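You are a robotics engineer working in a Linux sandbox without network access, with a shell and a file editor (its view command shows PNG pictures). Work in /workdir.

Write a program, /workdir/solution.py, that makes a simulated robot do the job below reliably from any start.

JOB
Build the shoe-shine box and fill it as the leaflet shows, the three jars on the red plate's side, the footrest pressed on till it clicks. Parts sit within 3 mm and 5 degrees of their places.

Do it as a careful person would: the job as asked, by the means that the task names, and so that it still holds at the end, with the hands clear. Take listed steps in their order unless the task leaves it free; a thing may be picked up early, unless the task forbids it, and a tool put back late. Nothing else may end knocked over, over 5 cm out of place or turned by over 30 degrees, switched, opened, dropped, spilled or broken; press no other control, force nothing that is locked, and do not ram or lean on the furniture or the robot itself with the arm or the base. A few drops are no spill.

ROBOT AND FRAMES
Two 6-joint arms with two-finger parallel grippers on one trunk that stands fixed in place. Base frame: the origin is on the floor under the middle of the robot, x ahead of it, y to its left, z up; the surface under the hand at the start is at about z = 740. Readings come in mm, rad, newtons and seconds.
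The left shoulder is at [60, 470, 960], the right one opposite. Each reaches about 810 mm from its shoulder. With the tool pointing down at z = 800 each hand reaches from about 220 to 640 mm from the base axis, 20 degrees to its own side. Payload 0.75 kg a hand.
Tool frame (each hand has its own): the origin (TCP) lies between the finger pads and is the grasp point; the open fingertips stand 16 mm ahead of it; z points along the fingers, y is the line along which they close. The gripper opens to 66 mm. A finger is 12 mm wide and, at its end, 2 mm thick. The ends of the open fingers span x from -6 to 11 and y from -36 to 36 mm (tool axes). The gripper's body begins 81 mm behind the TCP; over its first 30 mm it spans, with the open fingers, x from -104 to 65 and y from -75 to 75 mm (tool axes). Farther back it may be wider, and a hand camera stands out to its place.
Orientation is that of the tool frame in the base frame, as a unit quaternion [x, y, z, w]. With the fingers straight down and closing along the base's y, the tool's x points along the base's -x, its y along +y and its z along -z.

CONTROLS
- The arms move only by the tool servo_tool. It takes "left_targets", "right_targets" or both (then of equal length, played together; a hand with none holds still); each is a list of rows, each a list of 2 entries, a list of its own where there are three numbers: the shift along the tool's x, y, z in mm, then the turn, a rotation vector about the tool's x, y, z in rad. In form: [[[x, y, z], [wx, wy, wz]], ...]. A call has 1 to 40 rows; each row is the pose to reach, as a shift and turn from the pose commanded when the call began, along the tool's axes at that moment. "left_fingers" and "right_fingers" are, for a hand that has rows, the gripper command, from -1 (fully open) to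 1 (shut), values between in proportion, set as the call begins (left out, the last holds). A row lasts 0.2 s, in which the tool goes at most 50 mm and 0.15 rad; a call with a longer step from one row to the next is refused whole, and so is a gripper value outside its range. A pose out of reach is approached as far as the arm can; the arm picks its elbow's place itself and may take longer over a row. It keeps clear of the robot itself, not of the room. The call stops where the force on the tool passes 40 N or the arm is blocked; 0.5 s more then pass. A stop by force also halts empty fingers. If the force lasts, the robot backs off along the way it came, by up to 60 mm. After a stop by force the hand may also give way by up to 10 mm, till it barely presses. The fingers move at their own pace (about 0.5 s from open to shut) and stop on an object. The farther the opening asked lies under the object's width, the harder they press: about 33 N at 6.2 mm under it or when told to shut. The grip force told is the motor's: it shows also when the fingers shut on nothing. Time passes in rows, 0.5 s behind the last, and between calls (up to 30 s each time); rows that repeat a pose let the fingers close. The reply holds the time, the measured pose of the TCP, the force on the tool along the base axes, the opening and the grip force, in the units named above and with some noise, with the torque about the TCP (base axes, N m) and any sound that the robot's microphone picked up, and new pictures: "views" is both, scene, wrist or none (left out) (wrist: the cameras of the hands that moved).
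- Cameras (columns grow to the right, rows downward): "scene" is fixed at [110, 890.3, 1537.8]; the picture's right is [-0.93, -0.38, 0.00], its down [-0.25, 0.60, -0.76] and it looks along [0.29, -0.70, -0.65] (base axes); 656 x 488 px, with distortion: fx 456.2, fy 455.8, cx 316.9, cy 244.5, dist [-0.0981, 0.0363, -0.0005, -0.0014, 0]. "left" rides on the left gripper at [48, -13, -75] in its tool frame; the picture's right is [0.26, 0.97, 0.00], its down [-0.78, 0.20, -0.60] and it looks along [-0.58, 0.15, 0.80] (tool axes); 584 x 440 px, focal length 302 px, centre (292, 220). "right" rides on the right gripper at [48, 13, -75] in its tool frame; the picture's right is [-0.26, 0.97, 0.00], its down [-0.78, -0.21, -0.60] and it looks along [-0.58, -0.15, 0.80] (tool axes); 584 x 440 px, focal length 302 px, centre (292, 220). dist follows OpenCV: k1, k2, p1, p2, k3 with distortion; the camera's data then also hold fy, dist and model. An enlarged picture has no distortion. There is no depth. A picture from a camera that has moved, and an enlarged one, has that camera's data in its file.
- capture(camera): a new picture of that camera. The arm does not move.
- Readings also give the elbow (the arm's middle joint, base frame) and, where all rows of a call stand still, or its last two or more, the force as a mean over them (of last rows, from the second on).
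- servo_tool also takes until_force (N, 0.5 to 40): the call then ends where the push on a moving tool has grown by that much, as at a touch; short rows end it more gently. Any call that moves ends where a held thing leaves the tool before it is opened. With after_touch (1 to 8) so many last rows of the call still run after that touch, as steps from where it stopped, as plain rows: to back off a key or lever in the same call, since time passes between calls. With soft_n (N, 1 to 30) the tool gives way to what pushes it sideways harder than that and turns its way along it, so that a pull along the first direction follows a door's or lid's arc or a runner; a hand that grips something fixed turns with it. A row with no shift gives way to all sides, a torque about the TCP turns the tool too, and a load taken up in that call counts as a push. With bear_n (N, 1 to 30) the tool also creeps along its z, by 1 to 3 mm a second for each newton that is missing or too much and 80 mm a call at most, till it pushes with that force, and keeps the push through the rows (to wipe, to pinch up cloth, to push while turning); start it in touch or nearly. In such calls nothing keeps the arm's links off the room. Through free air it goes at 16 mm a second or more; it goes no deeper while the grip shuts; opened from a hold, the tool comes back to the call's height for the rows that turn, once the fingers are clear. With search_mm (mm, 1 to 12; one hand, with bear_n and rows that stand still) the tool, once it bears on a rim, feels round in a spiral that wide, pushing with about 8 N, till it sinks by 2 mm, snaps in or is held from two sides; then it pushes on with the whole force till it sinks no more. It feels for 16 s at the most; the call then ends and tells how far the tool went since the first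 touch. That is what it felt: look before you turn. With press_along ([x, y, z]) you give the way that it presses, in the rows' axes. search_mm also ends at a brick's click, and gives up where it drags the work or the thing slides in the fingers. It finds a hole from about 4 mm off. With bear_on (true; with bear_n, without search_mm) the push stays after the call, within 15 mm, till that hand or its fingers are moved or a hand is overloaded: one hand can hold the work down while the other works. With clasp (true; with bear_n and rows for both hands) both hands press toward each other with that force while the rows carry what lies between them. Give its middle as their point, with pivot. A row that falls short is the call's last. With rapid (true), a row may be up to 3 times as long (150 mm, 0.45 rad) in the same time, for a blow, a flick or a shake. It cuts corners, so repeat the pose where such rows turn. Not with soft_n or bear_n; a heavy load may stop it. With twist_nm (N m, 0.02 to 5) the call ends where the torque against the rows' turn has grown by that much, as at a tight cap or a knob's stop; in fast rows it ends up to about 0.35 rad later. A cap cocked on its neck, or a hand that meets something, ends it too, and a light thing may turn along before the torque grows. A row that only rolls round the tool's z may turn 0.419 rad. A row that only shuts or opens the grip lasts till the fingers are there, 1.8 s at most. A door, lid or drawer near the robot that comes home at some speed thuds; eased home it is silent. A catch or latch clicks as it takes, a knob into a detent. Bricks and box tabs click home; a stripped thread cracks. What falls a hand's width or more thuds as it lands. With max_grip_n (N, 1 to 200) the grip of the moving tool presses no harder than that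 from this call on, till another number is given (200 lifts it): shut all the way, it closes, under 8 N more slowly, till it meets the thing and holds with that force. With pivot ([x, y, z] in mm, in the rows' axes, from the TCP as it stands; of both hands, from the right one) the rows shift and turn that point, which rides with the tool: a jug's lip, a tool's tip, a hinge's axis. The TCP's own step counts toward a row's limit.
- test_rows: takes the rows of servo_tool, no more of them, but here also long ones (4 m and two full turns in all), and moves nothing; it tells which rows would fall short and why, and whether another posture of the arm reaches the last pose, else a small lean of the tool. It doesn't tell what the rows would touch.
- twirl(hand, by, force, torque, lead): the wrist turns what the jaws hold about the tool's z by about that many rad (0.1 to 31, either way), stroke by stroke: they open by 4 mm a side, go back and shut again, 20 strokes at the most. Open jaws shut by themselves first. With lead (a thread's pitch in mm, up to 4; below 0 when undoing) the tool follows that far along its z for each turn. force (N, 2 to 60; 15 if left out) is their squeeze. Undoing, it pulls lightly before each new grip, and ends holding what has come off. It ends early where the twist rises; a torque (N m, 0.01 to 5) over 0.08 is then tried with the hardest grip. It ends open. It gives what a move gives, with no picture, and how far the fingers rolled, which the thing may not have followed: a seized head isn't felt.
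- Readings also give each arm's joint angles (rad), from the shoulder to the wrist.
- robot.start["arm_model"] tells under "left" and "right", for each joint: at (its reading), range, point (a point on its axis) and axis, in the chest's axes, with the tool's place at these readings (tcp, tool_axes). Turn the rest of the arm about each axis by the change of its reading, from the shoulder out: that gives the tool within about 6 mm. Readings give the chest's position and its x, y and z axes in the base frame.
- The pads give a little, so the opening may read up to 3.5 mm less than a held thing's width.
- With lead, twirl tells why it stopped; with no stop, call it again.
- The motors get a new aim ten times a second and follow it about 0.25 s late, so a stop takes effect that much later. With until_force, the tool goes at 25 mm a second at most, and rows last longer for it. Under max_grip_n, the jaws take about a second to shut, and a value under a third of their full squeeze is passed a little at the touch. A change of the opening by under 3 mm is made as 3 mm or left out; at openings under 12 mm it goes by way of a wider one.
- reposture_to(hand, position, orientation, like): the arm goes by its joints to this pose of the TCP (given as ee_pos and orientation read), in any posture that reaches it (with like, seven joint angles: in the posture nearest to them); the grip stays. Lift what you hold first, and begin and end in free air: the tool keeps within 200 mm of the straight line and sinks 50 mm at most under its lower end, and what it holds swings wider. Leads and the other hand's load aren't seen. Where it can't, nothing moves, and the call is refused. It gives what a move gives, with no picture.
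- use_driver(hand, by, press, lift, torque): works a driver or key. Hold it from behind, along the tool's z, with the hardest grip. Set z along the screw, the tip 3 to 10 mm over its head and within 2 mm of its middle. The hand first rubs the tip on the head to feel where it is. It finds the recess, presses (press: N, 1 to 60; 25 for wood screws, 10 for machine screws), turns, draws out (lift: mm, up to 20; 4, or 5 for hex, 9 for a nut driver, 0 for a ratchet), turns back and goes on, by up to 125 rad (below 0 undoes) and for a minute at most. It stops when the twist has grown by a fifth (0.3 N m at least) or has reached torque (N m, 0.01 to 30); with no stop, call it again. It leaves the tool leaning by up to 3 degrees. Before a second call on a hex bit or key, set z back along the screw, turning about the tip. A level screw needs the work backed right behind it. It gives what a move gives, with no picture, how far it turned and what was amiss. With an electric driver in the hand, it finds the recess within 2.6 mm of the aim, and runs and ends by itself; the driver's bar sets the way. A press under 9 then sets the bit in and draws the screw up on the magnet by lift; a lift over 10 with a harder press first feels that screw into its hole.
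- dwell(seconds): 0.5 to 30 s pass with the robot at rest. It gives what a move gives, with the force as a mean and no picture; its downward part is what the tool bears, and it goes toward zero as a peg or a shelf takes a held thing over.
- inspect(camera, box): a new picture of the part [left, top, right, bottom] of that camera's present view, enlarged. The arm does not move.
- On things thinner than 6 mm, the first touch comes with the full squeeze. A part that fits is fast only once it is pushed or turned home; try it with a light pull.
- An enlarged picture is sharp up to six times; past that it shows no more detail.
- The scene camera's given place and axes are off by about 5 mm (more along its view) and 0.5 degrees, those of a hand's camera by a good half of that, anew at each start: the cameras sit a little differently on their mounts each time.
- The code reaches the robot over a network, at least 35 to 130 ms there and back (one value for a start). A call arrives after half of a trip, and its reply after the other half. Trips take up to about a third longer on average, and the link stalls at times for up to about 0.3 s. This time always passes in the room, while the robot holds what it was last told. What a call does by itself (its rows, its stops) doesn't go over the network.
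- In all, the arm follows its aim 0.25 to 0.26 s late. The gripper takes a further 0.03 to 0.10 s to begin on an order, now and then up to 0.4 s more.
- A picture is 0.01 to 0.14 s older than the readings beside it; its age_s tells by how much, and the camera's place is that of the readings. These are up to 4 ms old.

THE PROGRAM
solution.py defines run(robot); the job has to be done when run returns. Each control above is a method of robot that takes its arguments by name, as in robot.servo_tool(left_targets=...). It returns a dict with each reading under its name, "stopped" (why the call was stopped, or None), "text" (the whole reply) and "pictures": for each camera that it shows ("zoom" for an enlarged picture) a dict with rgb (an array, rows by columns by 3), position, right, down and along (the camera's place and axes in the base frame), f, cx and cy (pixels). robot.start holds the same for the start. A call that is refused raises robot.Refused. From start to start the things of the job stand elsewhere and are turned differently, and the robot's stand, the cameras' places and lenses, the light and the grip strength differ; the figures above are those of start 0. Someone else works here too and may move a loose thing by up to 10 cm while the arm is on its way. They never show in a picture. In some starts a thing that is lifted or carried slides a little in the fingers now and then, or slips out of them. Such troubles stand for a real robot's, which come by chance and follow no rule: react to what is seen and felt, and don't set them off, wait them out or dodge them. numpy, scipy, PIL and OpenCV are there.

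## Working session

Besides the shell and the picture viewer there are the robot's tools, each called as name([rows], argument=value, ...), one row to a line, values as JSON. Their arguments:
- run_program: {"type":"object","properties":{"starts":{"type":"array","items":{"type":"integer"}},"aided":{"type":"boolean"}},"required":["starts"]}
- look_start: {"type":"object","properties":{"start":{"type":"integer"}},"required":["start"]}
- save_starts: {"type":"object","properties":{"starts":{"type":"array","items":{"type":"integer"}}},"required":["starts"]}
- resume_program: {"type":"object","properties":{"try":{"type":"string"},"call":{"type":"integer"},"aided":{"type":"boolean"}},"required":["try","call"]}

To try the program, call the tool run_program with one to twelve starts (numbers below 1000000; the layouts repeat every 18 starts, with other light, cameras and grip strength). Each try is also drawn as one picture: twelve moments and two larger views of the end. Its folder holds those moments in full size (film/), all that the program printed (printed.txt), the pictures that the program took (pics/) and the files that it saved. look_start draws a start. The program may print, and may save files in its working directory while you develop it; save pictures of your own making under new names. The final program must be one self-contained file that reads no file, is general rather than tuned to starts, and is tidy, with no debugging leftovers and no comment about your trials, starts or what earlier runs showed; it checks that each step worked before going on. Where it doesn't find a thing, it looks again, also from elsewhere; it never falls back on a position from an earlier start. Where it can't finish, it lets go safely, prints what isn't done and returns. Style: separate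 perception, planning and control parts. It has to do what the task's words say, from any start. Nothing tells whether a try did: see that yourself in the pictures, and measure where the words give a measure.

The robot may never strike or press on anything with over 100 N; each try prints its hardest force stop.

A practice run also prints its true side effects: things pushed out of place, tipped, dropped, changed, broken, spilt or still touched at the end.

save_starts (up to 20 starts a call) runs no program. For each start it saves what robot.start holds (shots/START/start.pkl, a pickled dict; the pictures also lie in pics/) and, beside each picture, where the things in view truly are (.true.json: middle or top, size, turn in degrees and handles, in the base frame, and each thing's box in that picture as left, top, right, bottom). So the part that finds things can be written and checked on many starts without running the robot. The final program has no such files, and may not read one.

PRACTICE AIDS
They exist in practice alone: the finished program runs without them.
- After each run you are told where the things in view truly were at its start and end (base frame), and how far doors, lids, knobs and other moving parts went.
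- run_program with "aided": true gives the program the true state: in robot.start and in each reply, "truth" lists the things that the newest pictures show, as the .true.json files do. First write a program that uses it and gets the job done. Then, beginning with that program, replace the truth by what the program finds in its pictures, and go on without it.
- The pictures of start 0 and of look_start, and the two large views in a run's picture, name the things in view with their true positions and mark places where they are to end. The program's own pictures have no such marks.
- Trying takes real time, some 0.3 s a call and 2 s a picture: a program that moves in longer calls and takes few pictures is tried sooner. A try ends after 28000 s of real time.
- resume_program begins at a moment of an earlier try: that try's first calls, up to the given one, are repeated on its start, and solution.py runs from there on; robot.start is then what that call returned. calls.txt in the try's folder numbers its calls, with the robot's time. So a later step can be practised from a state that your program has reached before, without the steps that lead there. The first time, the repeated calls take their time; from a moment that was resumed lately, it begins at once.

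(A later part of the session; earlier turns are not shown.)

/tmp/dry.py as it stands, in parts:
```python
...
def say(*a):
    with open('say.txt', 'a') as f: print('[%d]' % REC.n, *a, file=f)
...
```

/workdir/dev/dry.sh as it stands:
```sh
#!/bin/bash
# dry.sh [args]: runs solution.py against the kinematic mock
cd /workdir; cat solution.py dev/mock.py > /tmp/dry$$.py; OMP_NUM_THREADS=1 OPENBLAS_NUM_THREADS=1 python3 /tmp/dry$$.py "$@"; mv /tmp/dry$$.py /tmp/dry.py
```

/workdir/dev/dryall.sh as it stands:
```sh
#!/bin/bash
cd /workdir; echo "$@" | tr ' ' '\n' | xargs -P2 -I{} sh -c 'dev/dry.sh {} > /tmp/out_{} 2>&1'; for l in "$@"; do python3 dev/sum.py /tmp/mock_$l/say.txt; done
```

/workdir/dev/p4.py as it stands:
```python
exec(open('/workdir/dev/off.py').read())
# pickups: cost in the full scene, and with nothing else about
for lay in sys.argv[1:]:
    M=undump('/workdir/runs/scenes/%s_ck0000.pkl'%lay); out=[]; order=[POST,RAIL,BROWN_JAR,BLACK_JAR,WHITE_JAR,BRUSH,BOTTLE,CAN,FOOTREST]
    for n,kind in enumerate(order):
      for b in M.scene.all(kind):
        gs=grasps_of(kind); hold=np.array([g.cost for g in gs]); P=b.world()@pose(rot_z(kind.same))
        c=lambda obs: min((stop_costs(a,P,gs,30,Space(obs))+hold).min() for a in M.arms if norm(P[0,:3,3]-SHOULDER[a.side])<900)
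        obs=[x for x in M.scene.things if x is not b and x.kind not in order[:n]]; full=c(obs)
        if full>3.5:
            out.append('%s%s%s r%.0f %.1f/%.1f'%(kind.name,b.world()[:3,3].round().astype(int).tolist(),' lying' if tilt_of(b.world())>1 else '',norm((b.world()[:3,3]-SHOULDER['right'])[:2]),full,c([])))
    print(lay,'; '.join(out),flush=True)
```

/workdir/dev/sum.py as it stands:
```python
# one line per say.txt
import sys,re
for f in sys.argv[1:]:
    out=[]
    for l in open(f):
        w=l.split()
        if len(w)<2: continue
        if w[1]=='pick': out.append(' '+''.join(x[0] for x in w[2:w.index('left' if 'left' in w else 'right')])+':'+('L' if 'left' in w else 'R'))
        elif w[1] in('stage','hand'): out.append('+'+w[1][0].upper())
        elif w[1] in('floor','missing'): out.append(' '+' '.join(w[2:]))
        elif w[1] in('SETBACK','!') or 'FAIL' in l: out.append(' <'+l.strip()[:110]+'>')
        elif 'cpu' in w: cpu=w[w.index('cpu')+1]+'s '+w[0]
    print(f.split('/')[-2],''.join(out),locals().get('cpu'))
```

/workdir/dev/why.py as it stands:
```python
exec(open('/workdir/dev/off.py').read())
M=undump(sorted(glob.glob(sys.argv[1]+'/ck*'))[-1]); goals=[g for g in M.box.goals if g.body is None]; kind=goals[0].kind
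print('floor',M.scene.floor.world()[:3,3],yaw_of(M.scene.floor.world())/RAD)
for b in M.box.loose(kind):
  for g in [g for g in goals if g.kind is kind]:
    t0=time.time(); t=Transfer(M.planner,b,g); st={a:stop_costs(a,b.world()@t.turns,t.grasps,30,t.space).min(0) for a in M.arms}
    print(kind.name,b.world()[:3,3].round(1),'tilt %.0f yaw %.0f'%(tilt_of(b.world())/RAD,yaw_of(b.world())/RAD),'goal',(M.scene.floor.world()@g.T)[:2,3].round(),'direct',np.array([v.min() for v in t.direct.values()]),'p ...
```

View /workdir/dev/v/a.png

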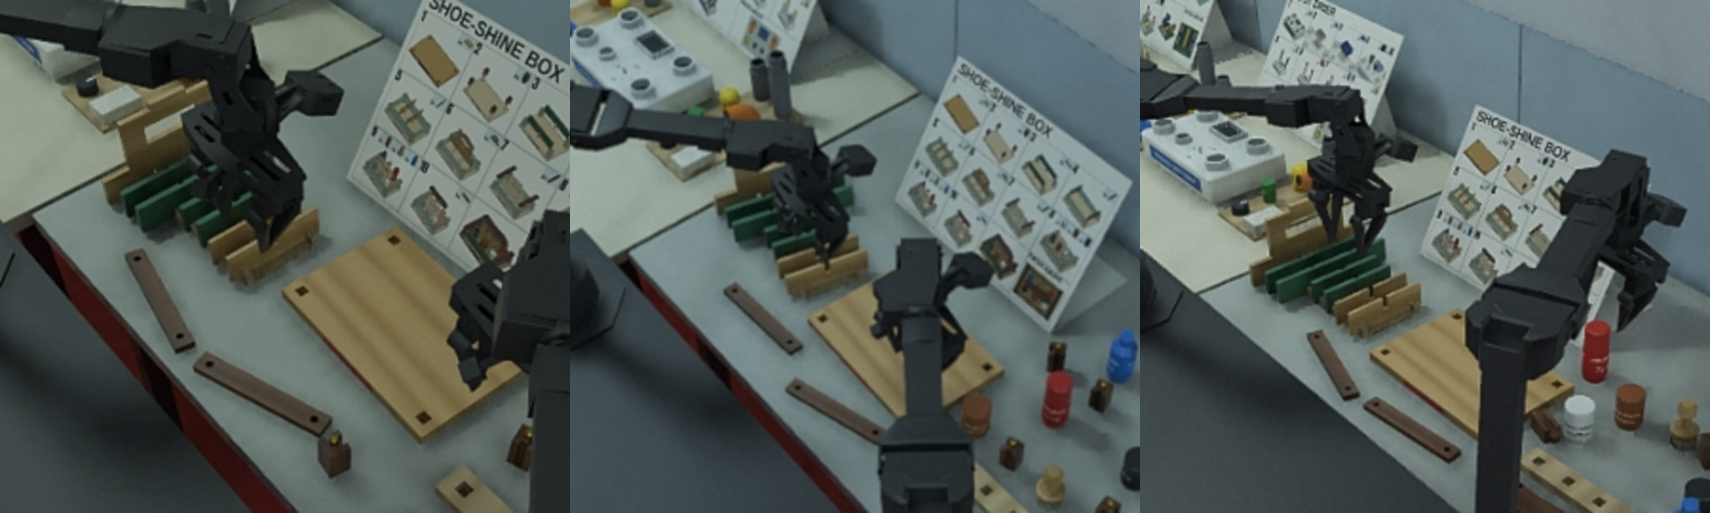

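run_program(starts=[22,23,25,26])

```text
start 22: the program ran to its end; ended at 436 s after 268 calls; force stops 0; side effects: none; picture: runs/020_start22/film.png
truly, at the start (base frame, mm): box floor middle [494.0, -16.0, 750.0], turned -80.0 degrees; long green panel middle [533.0, 394.0, 769.0], turned -11.0 degrees; short green panel middle [519.0, 315.0, 769.0], turned -11.0 degrees; slotted divider middle [504.0, 237.0, 769.0], turned -11.0 degrees; brown rail middle [316.0, 98.0, 746.0], turned 16.0 degrees; long green panel middle [526.0, 355.0, 769.0], turned -11.0 degrees; short green panel middle [511.0, 276.0, 769.0], turned -11.0 degrees; slotted divider middle [497.0, 197.0, 769.0], turned -11.0 degrees; brown rail middle [323.0, -128.0, 746.0], turned 6.0 degrees; handle board middle [541.0, 433.0, 813.0], turned -11.0 degrees; corner post middle [487.0, -337.0, 775.0], turned 109.0 degrees; corner post middle [409.0, -490.0, 775.0], turned 145.0 degrees; corner post middle [455.0, -261.0, 775.0], turned -2.0 degrees; corner post middle [635.0, -515.0, 775.0], turned -22.0 degrees; black cream jar middle [512.0, -399.0, 771.0], turned -89.0 degrees; brown cream jar middle [516.0, -261.0, 771.0], turned 107.0 degrees
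truly, at the end (base frame, mm): box floor middle [470.0, -2.0, 750.0], turned -80.0 degrees; long green panel middle [533.0, 394.0, 769.0], turned -11.0 degrees; short green panel middle [519.0, 315.0, 769.0], turned -11.0 degrees; slotted divider middle [504.0, 237.0, 769.0], turned -11.0 degrees; brown rail middle [295.0, 110.0, 746.0], turned 16.0 degrees; long green panel middle [394.0, -17.0, 783.0], turned -80.0 degrees; short green panel middle [511.0, 276.0, 769.0], turned -11.0 degrees; slotted divider middle [497.0, 197.0, 769.0], turned -11.0 degrees; brown rail middle [323.0, -128.0, 746.0], turned 6.0 degrees; handle board middle [541.0, 433.0, 813.0], turned -11.0 degrees; corner post middle [416.0, -139.0, 783.0], turned 10.0 degrees; corner post middle [570.0, -111.0, 783.0], turned 101.0 degrees; corner post middle [371.0, 107.0, 783.0], turned -78.0 degrees; corner post middle [524.0, 135.0, 783.0], turned -169.0 degrees; black cream jar middle [512.0, -399.0, 771.0], turned -89.0 degrees; brown cream jar middle [516.0, -261.0, 771.0], turned 107.0 degrees
Traceback (most recent call last):
  File "solution.py", line 2425, in loop
    M.persist(lambda: M.advance(todo),lambda: any(g.body for g in todo),12)
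    ~~~~~~~~~^^^^^^^^^^^^^^^^^^^^^^^^^^^^^^^^^^^^^^^^^^^^^^^^^^^^^^^^^^^^^^
  File "solution.py", line 2353, in persist
    raise Setback("too many tries")
<run_path>.Setback: too many tries

start 23: the program ran to its end; ended at 988 s after 729 calls; force stops 0; side effects: none; picture: runs/020_start23/film.png
truly, at the start (base frame, mm): box floor middle [476.0, 136.0, 750.0], turned -87.0 degrees; long green panel middle [486.0, 530.0, 769.0], turned 0.0 degrees; short green panel middle [487.0, 450.0, 769.0], turned 0.0 degrees; slotted divider middle [487.0, 370.0, 769.0], turned 0.0 degrees; brown rail middle [308.0, 358.0, 746.0], turned -19.0 degrees; long green panel middle [486.0, 490.0, 769.0], turned 0.0 degrees; short green panel middle [487.0, 410.0, 769.0], turned 0.0 degrees; slotted divider middle [487.0, 330.0, 769.0], turned 0.0 degrees; brown rail middle [321.0, 97.0, 746.0], turned 9.0 degrees; handle board middle [486.0, 570.0, 813.0], turned 0.0 degrees; corner post middle [571.0, -307.0, 775.0], turned 169.0 degrees; corner post middle [451.0, -234.0, 775.0], turned -87.0 degrees; corner post middle [455.0, -66.0, 775.0], turned -47.0 degrees; corner post middle [590.0, -379.0, 775.0], turned -58.0 degrees; black cream jar middle [771.0, -304.0, 771.0], turned -119.0 degrees; brown cream jar middle [639.0, -145.0, 771.0], turned 168.0 degrees
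truly, at the end (base frame, mm): box floor middle [452.0, 135.0, 750.0], turned -88.0 degrees; long green panel middle [530.0, 138.0, 783.0], turned 92.0 degrees; short green panel middle [318.0, -20.0, 754.0], turned -24.0 degrees; slotted divider middle [487.0, 370.0, 769.0], turned 0.0 degrees; brown rail middle [308.0, 358.0, 746.0], turned -19.0 degrees; long green panel middle [374.0, 133.0, 783.0], turned -88.0 degrees; short green panel middle [303.0, -61.0, 756.0], turned 145.0 degrees; slotted divider middle [487.0, 330.0, 769.0], turned 0.0 degrees; brown rail middle [297.0, 99.0, 746.0], turned 10.0 degrees; handle board middle [486.0, 570.0, 813.0], turned 0.0 degrees; corner post middle [535.0, 13.0, 783.0], turned 92.0 degrees; corner post middle [526.0, 263.0, 783.0], turned -179.0 degrees; corner post middle [370.0, 257.0, 783.0], turned -88.0 degrees; corner post middle [379.0, 8.0, 783.0], turned 2.0 degrees; black cream jar middle [771.0, -304.0, 771.0], turned -119.0 degrees; brown cream jar middle [639.0, -145.0, 771.0], turned 168.0 degrees
Traceback (most recent call last):
  File "solution.py", line 2425, in loop
    M.persist(lambda: M.advance(todo),lambda: any(g.body for g in todo),12)
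    ~~~~~~~~~^^^^^^^^^^^^^^^^^^^^^^^^^^^^^^^^^^^^^^^^^^^^^^^^^^^^^^^^^^^^^^
  File "solution.py", line 2353, in persist
    raise Setback("too many tries")
<run_path>.Setback: too many tries

start 25: the program ran to its end; ended at 508 s after 267 calls; force stops 0; side effects: none; picture: runs/020_start25/film.png
truly, at the start (base frame, mm): box floor middle [438.0, -13.0, 750.0], turned -92.0 degrees; long green panel middle [402.0, 384.0, 769.0], turned 4.0 degrees; short green panel middle [408.0, 305.0, 769.0], turned 4.0 degrees; slotted divider middle [413.0, 225.0, 769.0], turned 4.0 degrees; brown rail middle [289.0, 130.0, 746.0], turned 1.0 degrees; long green panel middle [405.0, 345.0, 769.0], turned 4.0 degrees; short green panel middle [411.0, 265.0, 769.0], turned 4.0 degrees; slotted divider middle [416.0, 185.0, 769.0], turned 4.0 degrees; brown rail middle [298.0, -92.0, 746.0], turned 1.0 degrees; handle board middle [399.0, 424.0, 813.0], turned 4.0 degrees; corner post middle [581.0, -137.0, 775.0], turned -3.0 degrees; corner post middle [505.0, -209.0, 775.0], turned 68.0 degrees; corner post middle [736.0, -369.0, 775.0], turned -42.0 degrees; corner post middle [547.0, -366.0, 775.0], turned 136.0 degrees; black cream jar middle [475.0, -397.0, 771.0], turned -131.0 degrees; brown cream jar middle [478.0, -294.0, 771.0], turned 36.0 degrees
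truly, at the end (base frame, mm): box floor middle [437.0, -13.0, 750.0], turned -92.0 degrees; long green panel middle [402.0, 384.0, 769.0], turned 4.0 degrees; short green panel middle [408.0, 305.0, 769.0], turned 4.0 degrees; slotted divider middle [413.0, 225.0, 769.0], turned 4.0 degrees; brown rail middle [289.0, 130.0, 746.0], turned 1.0 degrees; long green panel middle [405.0, 345.0, 769.0], turned 4.0 degrees; short green panel middle [411.0, 265.0, 769.0], turned 4.0 degrees; slotted divider middle [416.0, 185.0, 769.0], turned 4.0 degrees; brown rail middle [298.0, -92.0, 746.0], turned 1.0 degrees; handle board middle [399.0, 424.0, 813.0], turned 4.0 degrees; corner post middle [394.0, -7.0, 795.0], turned 29.0 degrees; corner post middle [511.0, -141.0, 783.0], turned 87.0 degrees; corner post middle [736.0, -369.0, 775.0], turned -42.0 degrees; corner post middle [365.0, 114.0, 783.0], turned -92.0 degrees; black cream jar middle [475.0, -397.0, 771.0], turned -131.0 degrees; brown cream jar middle [478.0, -294.0, 771.0], turned 36.0 degrees
Traceback (most recent call last):
  File "solution.py", line 2425, in loop
    M.persist(lambda: M.advance(todo),lambda: any(g.body for g in todo),12)
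    ~~~~~~~~~^^^^^^^^^^^^^^^^^^^^^^^^^^^^^^^^^^^^^^^^^^^^^^^^^^^^^^^^^^^^^^
  File "solution.py", line 2353, in persist
    raise Setback("too many tries")
<run_path>.Setback: too many tries

start 26: the program ran to its end; ended at 214 s after 116 calls; force stops 0; side effects: none; picture: runs/020_start26/film.png
truly, at the start (base frame, mm): box floor middle [437.0, -53.0, 750.0], turned -92.0 degrees; long green panel middle [422.0, 339.0, 769.0], turned 11.0 degrees; short green panel middle [437.0, 261.0, 769.0], turned 11.0 degrees; slotted divider middle [452.0, 182.0, 769.0], turned 11.0 degrees; brown rail middle [284.0, 151.0, 746.0], turned 5.0 degrees; long green panel middle [429.0, 300.0, 769.0], turned 11.0 degrees; short green panel middle [445.0, 222.0, 769.0], turned 11.0 degrees; slotted divider middle [460.0, 143.0, 769.0], turned 11.0 degrees; brown rail middle [289.0, -109.0, 746.0], turned 2.0 degrees; handle board middle [414.0, 379.0, 813.0], turned 11.0 degrees; corner post middle [495.0, -257.0, 775.0], turned 96.0 degrees; corner post middle [683.0, -215.0, 775.0], turned -99.0 degrees; corner post middle [396.0, -363.0, 780.0], turned -87.0 degrees; corner post middle [461.0, -407.0, 775.0], turned 110.0 degrees; black cream jar middle [391.0, -500.0, 771.0], turned 102.0 degrees; brown cream jar middle [692.0, -349.0, 771.0], turned -56.0 degrees
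truly, at the end (base frame, mm): box floor middle [437.0, -53.0, 750.0], turned -92.0 degrees; long green panel middle [422.0, 339.0, 769.0], turned 11.0 degrees; slotted divider middle [452.0, 182.0, 769.0], turned 11.0 degrees; brown rail middle [284.0, 151.0, 746.0], turned 5.0 degrees; long green panel middle [429.0, 300.0, 769.0], turned 11.0 degrees; short green panel middle [445.0, 222.0, 769.0], turned 11.0 degrees; slotted divider middle [460.0, 143.0, 769.0], turned 11.0 degrees; brown rail middle [289.0, -109.0, 746.0], turned 2.0 degrees; handle board middle [414.0, 379.0, 813.0], turned 11.0 degrees; corner post middle [365.0, 75.0, 783.0], turned -92.0 degrees; corner post middle [683.0, -215.0, 775.0], turned -99.0 degrees; corner post middle [511.0, -181.0, 783.0], turned 87.0 degrees; corner post middle [355.0, -175.0, 783.0], turned -2.0 degrees; black cream jar middle [391.0, -500.0, 771.0], turned 102.0 degrees; brown cream jar middle [692.0, -349.0, 771.0], turned -56.0 degrees; white cream jar middle [569.0, -431.0, 771.0], turned 163.0 degrees
Traceback (most recent call last):
  File "solution.py", line 2425, in loop
    M.persist(lambda: M.advance(todo),lambda: any(g.body for g in todo),12)
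    ~~~~~~~~~^^^^^^^^^^^^^^^^^^^^^^^^^^^^^^^^^^^^^^^^^^^^^^^^^^^^^^^^^^^^^^
  File "solution.py", line 2353, in persist
    raise Setback("too many tries")
<run_path>.Setback: too many tries
```

```bash
cd /workdir
sed -i "s/out.append(' <'+l.strip()\[:110\]+'>')/out.append(' <'+l.strip()[:110].replace('SETBACK ','')+'>') if not out or l.strip()[-20:] not in out[-1] else 0/" dev/sum.py; python3 dev/sum.py runs/020*/say.txt | cut -c1-1500; grep drag runs/020_start22/say.txt | sed 's/array//g' | cut -c1-150
```

```text
020_start22  {} move [-21.65 12.5 ] 1 cp:R cp:R cp:R cp:R+S cp:L lp:L <[268] there is no way to take the long panel> <[268] CHECKPOINT FAIL Setback('too many tries') t=436> 90s [268]
020_start23  {'bottle': 1} move [-25. -0.] 1 cp:R cp:L cp:R+S cp:L cp:R+S cp:L lp:L+S lp:L lp:L+S lp:L sp:L <[499]   ! servo_tool None {'left hand out of reach, approached as far as the arm can': 'row 3 (row 3: joint 5 > <[505]   ! servo_tool None {'left hand out of reach, approached as far as the arm can': 'row 4 (row 4: joint 5 > <[509]   ! servo_tool None {'left hand out of reach, approached as far as the arm can': 'row 2 (row 2: joint 5 > <[510] the short panel does not go in> <[511]   ! servo_tool None {'left hand out of reach, approached as far as the arm can': 'row 3 (row 3: joint 5 >+H+S sp:L <[682] the short panel does not go in> <[683]   ! servo_tool None {'left hand out of reach, approached as far as the arm can': 'row 5 (row 5: joint 5 >+H <[687] the short panel is not where it was> <[688]   ! servo_tool None {'heard': 'thud'}> sp:R <[710] the short panel is not where it was> <[729] there is no way to take the short panel> <[729] CHECKPOINT FAIL Setback('too many tries') t=988> 108s [365]
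020_start25  {'short panel': 1} move [0. 0.] 0 cp:R cp:R cp:R+S cp:L <[143] the corner post is not where it was> cp:R+S <[226] the corner post does not go down>+S <[233] the corner post does not go down>+S <[240] the corner post does not go down> <[267] there is no way to take the corner post> <[267] CHECKPOINT FAIL Setback('too many tries') t=508> 107s [267]
020_start26  {} move [0. 0.] 0 cp:R cp:R cp:R <[116] there is no way to take the corner post> <[116] CHECKPOINT FAIL Setback('too many tries') t=214> 56s [116]
[85] drag [([-0.59,  0.6 , -2.25]), ([3.88, 2.13, 1.61])] [([ 2. , -0.8,  5.2]), ([-3.7, -2.3,  2. ])]
[87] drag [([-0.53,  0.53, -2.11]), ([ 1.11,  1.18, -1.13])] [([ 8.1, -7.6,  5.5]), ([5. , 3.2, 1.6])]
[89] drag [([-1.66,  1.2 , -2.17]), ([-1.24,  1.24, -2.5 ])] [([ 11.2, -11.6,   1.6]), ([9.9, 7.3, 3.8])]
[91] drag [([-5.23,  2.09, -2.07]), ([-3.61,  2.55, -2.4 ])] [([ 11.1, -12.9,   2. ]), ([11.9,  8.8,  2.4])]
[93] drag [([-10.1 ,   4.01,  -2.12]), ([-7.4 ,  4.57, -2.3 ])] [([ 11. , -12.8,   0.2]), ([10.9, 10.1, -1. ])]
[95] drag [([-13.35,   5.95,  -2.13]), ([-10.76,   6.64,  -2.3 ])] [([ 10.9, -13.4,  -3.4]), ([ 6.8,  7.2, -0.6])]
[97] drag [([-16.65,   8.61,  -1.99]), ([-14.56,   8.86,  -1.9 ])] [([  9.8, -14.1,  -2.3]), ([11. , 11.8, -1.7])]
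[99] drag [([-20.24,  10.18,  -1.77]), ([-18.23,  10.3 ,  -1.95])] [([  9.6, -14.6,  -2.9]), ([10.1, 12.4, -1.9])]
[101] drag [([-22.67,  12.3 ,  -1.77]), ([-20.94,  12.23,  -1.82])] [([  9.3, -15.2,  -3.8]), ([ 8.2, 12.7, -3.9])]
[103] drag [([-25.92,  14.65,  -1.1 ]), ([-24.43,  14.16,  -1.04])] [([  9. , -14.3,  -7. ]), ([ 7.7, 14.6, -4.1])]
```

```bash
cd /workdir && grep -h "panel" runs/020_start22/say.txt | grep -v SETB | cut -c1-175 | head -30; echo; grep "panel" runs/020_start23/say.txt | cut -c1-175 | head -62
```

```text
[220] pick long panel left [-92.     0.    33.     0.     3.01   0.  ]
[245] long panel target 46.4 [-1.12 -1.19 50.13 -1.25  0.79 42.8 ] [ 0.8 -1.   2.7] hand [ -87.9    0.1   44.4    0.  -172.7    0.2]
[248] long panel target 40.0 [-0.51 -1.74 47.16 -0.62  0.98 40.84] [-6.6  5.2  4.6] hand [ -88.     0.1   44.6   -0.  -172.5    0.1]
[251] long panel target 37.5 [-1.01 -1.39 46.85 -1.75  0.95 28.66] [-8.6  7.6  8. ] hand [ -85.6    0.5   49.6   -0.5 -169.3   -0.2]
[255] long panel target 38.1 [ 1.98  0.53 41.18  1.8   0.95 32.13] [ 1.8 -3.2  3. ] hand [ -85.4    0.5   50.    -0.5 -169.    -0.3]
[258] long panel target 30.2 [ 1.21  0.06 31.08  1.18  1.27 27.58] [ 7.7 -9.7 -3.5] hand [ -85.6    0.4   50.    -0.4 -169.    -0.4]
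[259] long panel target 19.3 [ 0.73 -0.23 20.13  0.72  1.61 19.56] [ 0.7 -2.8  2.7] hand [ -85.6    0.4   50.    -0.4 -169.    -0.4]
[260] long panel target 9.8 [ 1.   -0.35 10.99  0.98  2.1  10.35] [ 0.2 -0.9  3.9] hand [ -85.6    0.4   50.    -0.4 -169.    -0.4]
[261] long panel target 0.7 [ 0.5  -0.29  1.6   0.49  2.02  0.75] [ 0.6 -2.2  4.2] hand [ -85.6    0.4   50.    -0.4 -169.    -0.4]
[264] long panel target -3.5 [ 0.77  0.47  0.69  0.77 -0.25  0.83] [-1.2  1.6 13.2] hand [ -85.5    0.6   49.6   -0.5 -169.2   -0.3]
[268] CHECKPOINT long panel[ 0.8 -0.1  0.9  0.3  0.1 -0.4] cpu 90 t=436

[244] pick long panel left [-92.     0.    33.     0.     3.01   0.  ]
[263] pick long panel left [ 0.    0.   33.    0.    3.14  0.  ]
[286] long panel target 47.0 [ 1.62 -0.79 42.27  1.49 -0.7  49.88] [ 0.7 -2.   2.4] hand [  0.5  -0.2  33.4   0.1 179.9   0.8]
[289] long panel target 39.6 [-0.12 -0.37 35.53 -0.25 -0.67 43.41] [ 1.2 -2.2  3.1] hand [  0.5  -0.1  33.4   0.  179.9   0.6]
[292] long panel target 33.0 [ 0.04 -1.7  30.95  0.01 -0.76 34.68] [-5.5  6.7  1. ] hand [  0.5  -0.1  33.3   0.  179.9   0.6]
[293] long panel target 22.8 [ 1.08 -0.98 22.14  1.08  0.05 22.82] [-7.8  8.1  1.5] hand [  0.5  -0.1  33.3   0.  179.9   0.6]
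[294] long panel target 12.5 [ 0.24 -1.96 12.    0.23 -1.22 12.61] [ 2.3 -1.4  2.6] hand [  0.5  -0.1  33.3   0.  179.9   0.6]
[295] long panel target 2.3 [ 1.13 -1.52  1.55  1.13 -0.96  1.91] [-8.3  5.9  3. ] hand [  0.5  -0.1  33.3   0.  179.9   0.6]
[298] long panel target -3.5 [ 0.7  -1.76  0.94  0.7  -0.62  0.53] [-0.6  0.9 16.1] hand [   0.6   -0.2   33.2   -0.1 -180.    -0.5]
[302] CHECKPOINT long panel[0.  0.6 1.1 0.1 0.1 0.2] cpu 98 t=490
[302] pick long panel left [-106.      0.     33.      0.      3.01    0.  ]
[320] pick long panel left [ 0.    0.   33.   -3.11 -0.    0.41]
[342] long panel target 46.6 [-1.83 -1.74 53.45 -1.93 -1.46 46.97] [-5.7  3.   3.9] hand [   8.9   -0.    31.5 -178.2    0.1   23.8]
[345] long panel target 43.7 [-1.84 -2.37 47.31 -1.84 -1.32 46.76] [-9.8  4.   2.3] hand [  9.7   0.   31.3 178.   -0.2 -26.6]
[348] long panel target 40.5 [-1.81 -2.5  47.2  -1.82 -2.11 46.46] [ 9.2 -3.8 13.8] hand [ 10.4   0.1  30.9 177.4   0.  -29.6]
[352] long panel target 42.8 [ 0.01  1.8  41.7  -0.07 -0.78 47.01] [-1.9  1.5  4.3] hand [  11.2    0.1   30.4 -176.8   -0.5   33.7]
[355] long panel target 37.9 [-0.53  1.28 39.18 -0.6   2.36 33.43] [12.1 -7.  -2.8] hand [ 11.1   0.1  30.5 176.8   0.5 -33.9]
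[356] long panel target 26.3 [-0.79  0.29 27.64 -0.8   1.28 27.07] [-14.9   7.3   2.9] hand [ 11.1   0.1  30.5 176.8   0.5 -33.9]
[357] long panel target 17.4 [-0.95  1.16 18.6  -0.95  1.28 18.79] [-11.3   4.2   3.6] hand [ 11.1   0.1  30.5 176.8   0.5 -33.9]
[358] long panel target 8.7 [-0.    1.82  7.52 -0.    2.08  7.49] [ 1.7 -2.   3.2] hand [ 11.1   0.1  30.5 176.8   0.5 -33.9]
[361] long panel target -2.5 [-0.34  1.91  0.72 -0.34  2.69  0.35] [-16.9   8.3   8.2] hand [  11.    -0.    30.6 -176.5    0.4   33.7]
[365] CHECKPOINT long panel[ 0.2 -2.1  0.7 -1.9  0.1 -0.1] cpu 108 t=574
[365] pick short panel left [18.    0.   33.    0.    3.14  0.  ]
[387] short panel target 47.0 [ 0.25  2.09 48.7   0.18  1.67 53.  ] [-0.3 -1.9  5.9] hand [  18.9   -0.    32.4   -0.1 -179.    -0.1]
[390] short panel target 44.3 [-0.57  1.98 48.58 -0.58  1.72 47.92] [-5.1  1.3  5.4] hand [  19.9   -0.1   31.5   -0.  -176.3   -0.2]
[393] short panel target 41.8 [-0.35  4.1  48.5  -0.47  3.43 42.93] [-7.7  2.5  3.2] hand [  21.4    0.8   30.1   -0.3 -171.6    1.3]
[397] short panel target 41.0 [ 0.3   0.58 48.5  -0.18  2.5  37.37] [-4.3  0.2  5.2] hand [  22.     0.1   29.5   -0.2 -169.9    0.5]
[400] short panel target 36.4 [-0.59  0.75 48.85 -1.61  2.8  32.45] [-10.2   3.2   5. ] hand [  23.1   -0.1   28.1   -0.9 -166.1    0.4]
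[404] short panel target 40.8 [-1.94 -0.31 47.49 -2.3   4.19 38.81] [ 0.3 -1.9  6.7] hand [  23.3    0.5   27.7   -1.1 -165.6    1.6]
[407] short panel target 36.7 [-1.95  0.26 47.56 -2.64  1.99 34.03] [-8.8  3.4  4.4] hand [  23.9    0.    26.9   -1.8 -163.2    1.9]
[415] short panel target 38.8 [-1.02  3.94 45.72 -1.34  1.21 36.91] [-3.2  1.2  6.2] hand [  23.8    0.2   27.    -0.7 -162.7    1.5]
[418] short panel target 34.8 [ 0.89  3.81 45.7   0.24  1.11 32.76] [-10.4   2.7   4.6] hand [  24.6    0.1   25.8    0.1 -160.     0.2]
[422] short panel target 39.0 [-2.72  1.02 47.77 -3.25  1.94 35.95] [-10.5   3.2   4.8] hand [  25.     0.1   25.2    0.  -158.6    0.1]
[426] short panel target 40.1 [-2.83  2.23 47.11 -3.21 -1.96 38.01] [ 0.5 -1.4  6.1] hand [  25.     0.    25.     0.  -158.2    0. ]
[429] short panel target 36.1 [-3.12  2.31 47.16 -3.99  0.73 32.03] [-9.6  3.4  3.8] hand [  26.1    0.    23.4    0.2 -154.6   -0.1]
[437] short panel target 39.6 [-2.99  0.32 46.83 -3.29  0.03 37.78] [-5.4  3.   5. ] hand [  25.5    0.    23.7    0.2 -154.5   -0.1]
[440] short panel target 35.8 [-3.15  0.44 46.77 -4.04  0.6  31.35] [-8.2  3.4  4. ] hand [  26.5    0.    22.1    0.1 -151.     0. ]
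[444] short panel target 37.9 [-2.6   1.18 46.73 -3.17  1.43 34.37] [1.  0.  5.2] hand [  26.8   -0.    21.2   -0.1 -149.1    0.1]
[448] short panel target 38.9 [-1.81 -1.47 46.76 -2.24 -2.29 35.99] [0.6 1.8 5.7] hand [  27.    -0.    20.8   -0.  -148.2    0.1]
[451] short panel target 34.9 [-2.44 -1.38 46.79 -3.4  -1.14 30.81] [-7.8  2.7  4.3] hand [  27.7    0.    18.9    0.1 -144.5    0.1]
[459] short panel target 39.0 [ 2.3   1.45 46.81  1.78  0.97 35.02] [-1.3  1.5  4.7] hand [  27.6    0.    18.4   -0.1 -142.8    0.2]
[462] short panel target 34.4 [-0.38  1.1  47.23 -1.71 -0.52 28.51] [-12.9   3.7   4.4] hand [  28.2   -0.3   15.8   -0.9 -137.3   -0.3]
[466] short panel target 39.9 [-1.86  1.02 47.04 -2.22  0.37 37.19] [-1.7  0.4  5.3] hand [  28.3    0.1   15.4   -0.1 -136.6    0.7]
[469] short panel target 35.6 [-2.59  0.48 47.43 -3.57  0.23 31.29] [-14.3   4.1   4.8] hand [  28.6   -0.1   13.4   -0.1 -132.7    0.2]
[473] short panel target 39.0 [-3.42 -0.13 47.32 -4.13  0.69 33.55] [-14.    4.7   4.3] hand [  28.7   -0.2   12.2   -0.2 -130.4    0.1]
[476] short panel target 33.9 [-2.31 -0.12 47.25 -3.73 -0.19 27.81] [-14.5   4.2   4.8] hand [  28.4   -0.1   10.    -0.2 -124.6    0.1]
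[484] short panel target 39.6 [-1.66  1.11 46.9  -2.07  0.33 36.37] [-12.8   3.9   5.9] hand [  28.3    0.     9.9   -0.1 -124.    -0.1]
[487] short panel target 35.1 [-1.86 -0.15 46.93 -2.9   0.55 30.35] [-13.6   4.4   5.4] hand [  28.3   -0.     7.7   -0.3 -119.8   -0.6]
[491] short panel target 38.9 [-2.6  -2.   46.88 -3.16  1.83 35.21] [-16.9   5.4   6. ] hand [  28.    -0.1    7.1   -0.3 -118.4   -0.5]
[494] short panel target 34.5 [-3.23 -1.98 46.99 -3.93  2.9  34.27] [-14.8   5.3   9. ] hand [  27.8   -0.2    5.9   -0.5 -115.9   -0.4]
[498] short panel target 36.3 [ 1.21 -2.3  46.7   0.93  0.17 38.41] [-8.4  2.6  7.3] hand [  27.6   -0.2    6.    -0.6 -115.8   -0.3]
[508] short panel target 35.9 [ 0.55 -3.34 46.89  0.19 -0.26 37.67] [ 1.8 -0.3  0.5] hand [  27.5   -0.1    6.4   -0.5 -115.8    0. ]
[510] SETBACK the short panel does not go in
[536] pick short panel left [18.    0.   33.    0.    3.14  0.  ]
[559] short panel target 45.9 [ 1.    1.6  44.83  0.88  0.38 50.26] [ 1.8 -0.9  5.5] hand [  18.9   -0.1   32.5    0.  -179.5   -0.4]
[562] short panel target 41.0 [-0.99  1.65 46.19 -1.    2.66 46.41] [-5.6  1.9  6. ] hand [  19.7   -0.1   31.8   -0.1 -177.5   -0.1]
[565] short panel target 39.8 [-1.45  2.04 45.74 -1.54  2.31 40.81] [-8.5  2.7  3.5] hand [  20.9    0.1   30.8   -0.1 -172.9    0.2]
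[569] short panel target 37.5 [-3.02  1.76 46.76 -3.63  1.1  34.07] [-0.7 -0.1  5.6] hand [  22.     0.1   29.5   -0.  -170.6    0.2]
[573] short panel target 40.3 [-1.21  0.   46.73 -1.49  0.58 38.18] [-0.1  0.5  5.8] hand [  22.1    0.    29.4   -0.  -170.2    0.1]
[576] short panel target 36.0 [-2.13  0.61 47.12 -2.92  1.45 32.63] [-7.4  1.8  4.8] hand [  23.2   -0.    28.    -0.1 -166.9    0. ]
[584] short panel target 39.4 [-0.98  1.05 46.68 -1.32  0.38 37.2 ] [ 0.9 -0.7  6.5] hand [  23.2    0.    28.    -0.1 -166.3    0. ]
[587] short panel target 35.4 [-1.69  1.78 46.18 -2.5   0.7  31.51] [-8.  4.  3.] hand [  24.     0.1   26.8    0.1 -163.1    0. ]
```

```bash
cd /workdir && wc -l src/*.py dev/*.py
```

```text
   310 src/a_geometry.py
   151 src/b_robot.py
   130 src/c_parts.py
    88 src/d_belief.py
   285 src/e_vision.py
   241 src/f_search.py
   133 src/g_grasps.py
   168 src/h_planning.py
   195 src/i_transfer.py
   181 src/j_control.py
   289 src/k_moves.py
    88 src/l_fitting.py
    94 src/m_job.py
    13 dev/c1.py
    23 dev/c2.py
    21 dev/c3.py
    21 dev/c4.py
    14 dev/e1.py
    28 dev/e2.py
    20 dev/e3.py
    31 dev/e4.py
     9 dev/e5.py
    15 dev/e6.py
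    16 dev/e7.py
    28 dev/e8.py
   114 dev/fit0.py
    32 dev/g1.py
    25 dev/g10.py
    42 dev/g11.py
    14 dev/g12.py
    24 dev/g2.py
    30 dev/g3.py
     9 dev/g4.py
    23 dev/g5.py
    18 dev/g6.py
     9 dev/g7.py
    15 dev/g8.py
    22 dev/g9.py
   266 dev/geo0.py
     9 dev/j1.py
    11 dev/j2.py
    23 dev/j3.py
    15 dev/j4.py
    12 dev/j5.py
    23 dev/j6.py
    22 dev/j7.py
    63 dev/mock.py
    22 dev/mont.py
    38 dev/off.py
    15 dev/p1.py
    15 dev/p2.py
    13 dev/p3.py
    12 dev/p4.py
    61 dev/rec.py
    23 dev/s1.py
    20 dev/show.py
    13 dev/sum.py
    24 dev/t1.py
    35 dev/t2.py
    17 dev/t3.py
    10 dev/t4.py
    10 dev/t5.py
     7 dev/why.py
    25 dev/x1.py
    16 dev/x2.py
     7 dev/x3.py
    28 dev/x4.py
    15 dev/x5.py
     6 dev/x6.py
    82 dev/xbase.py
  3927 total
```

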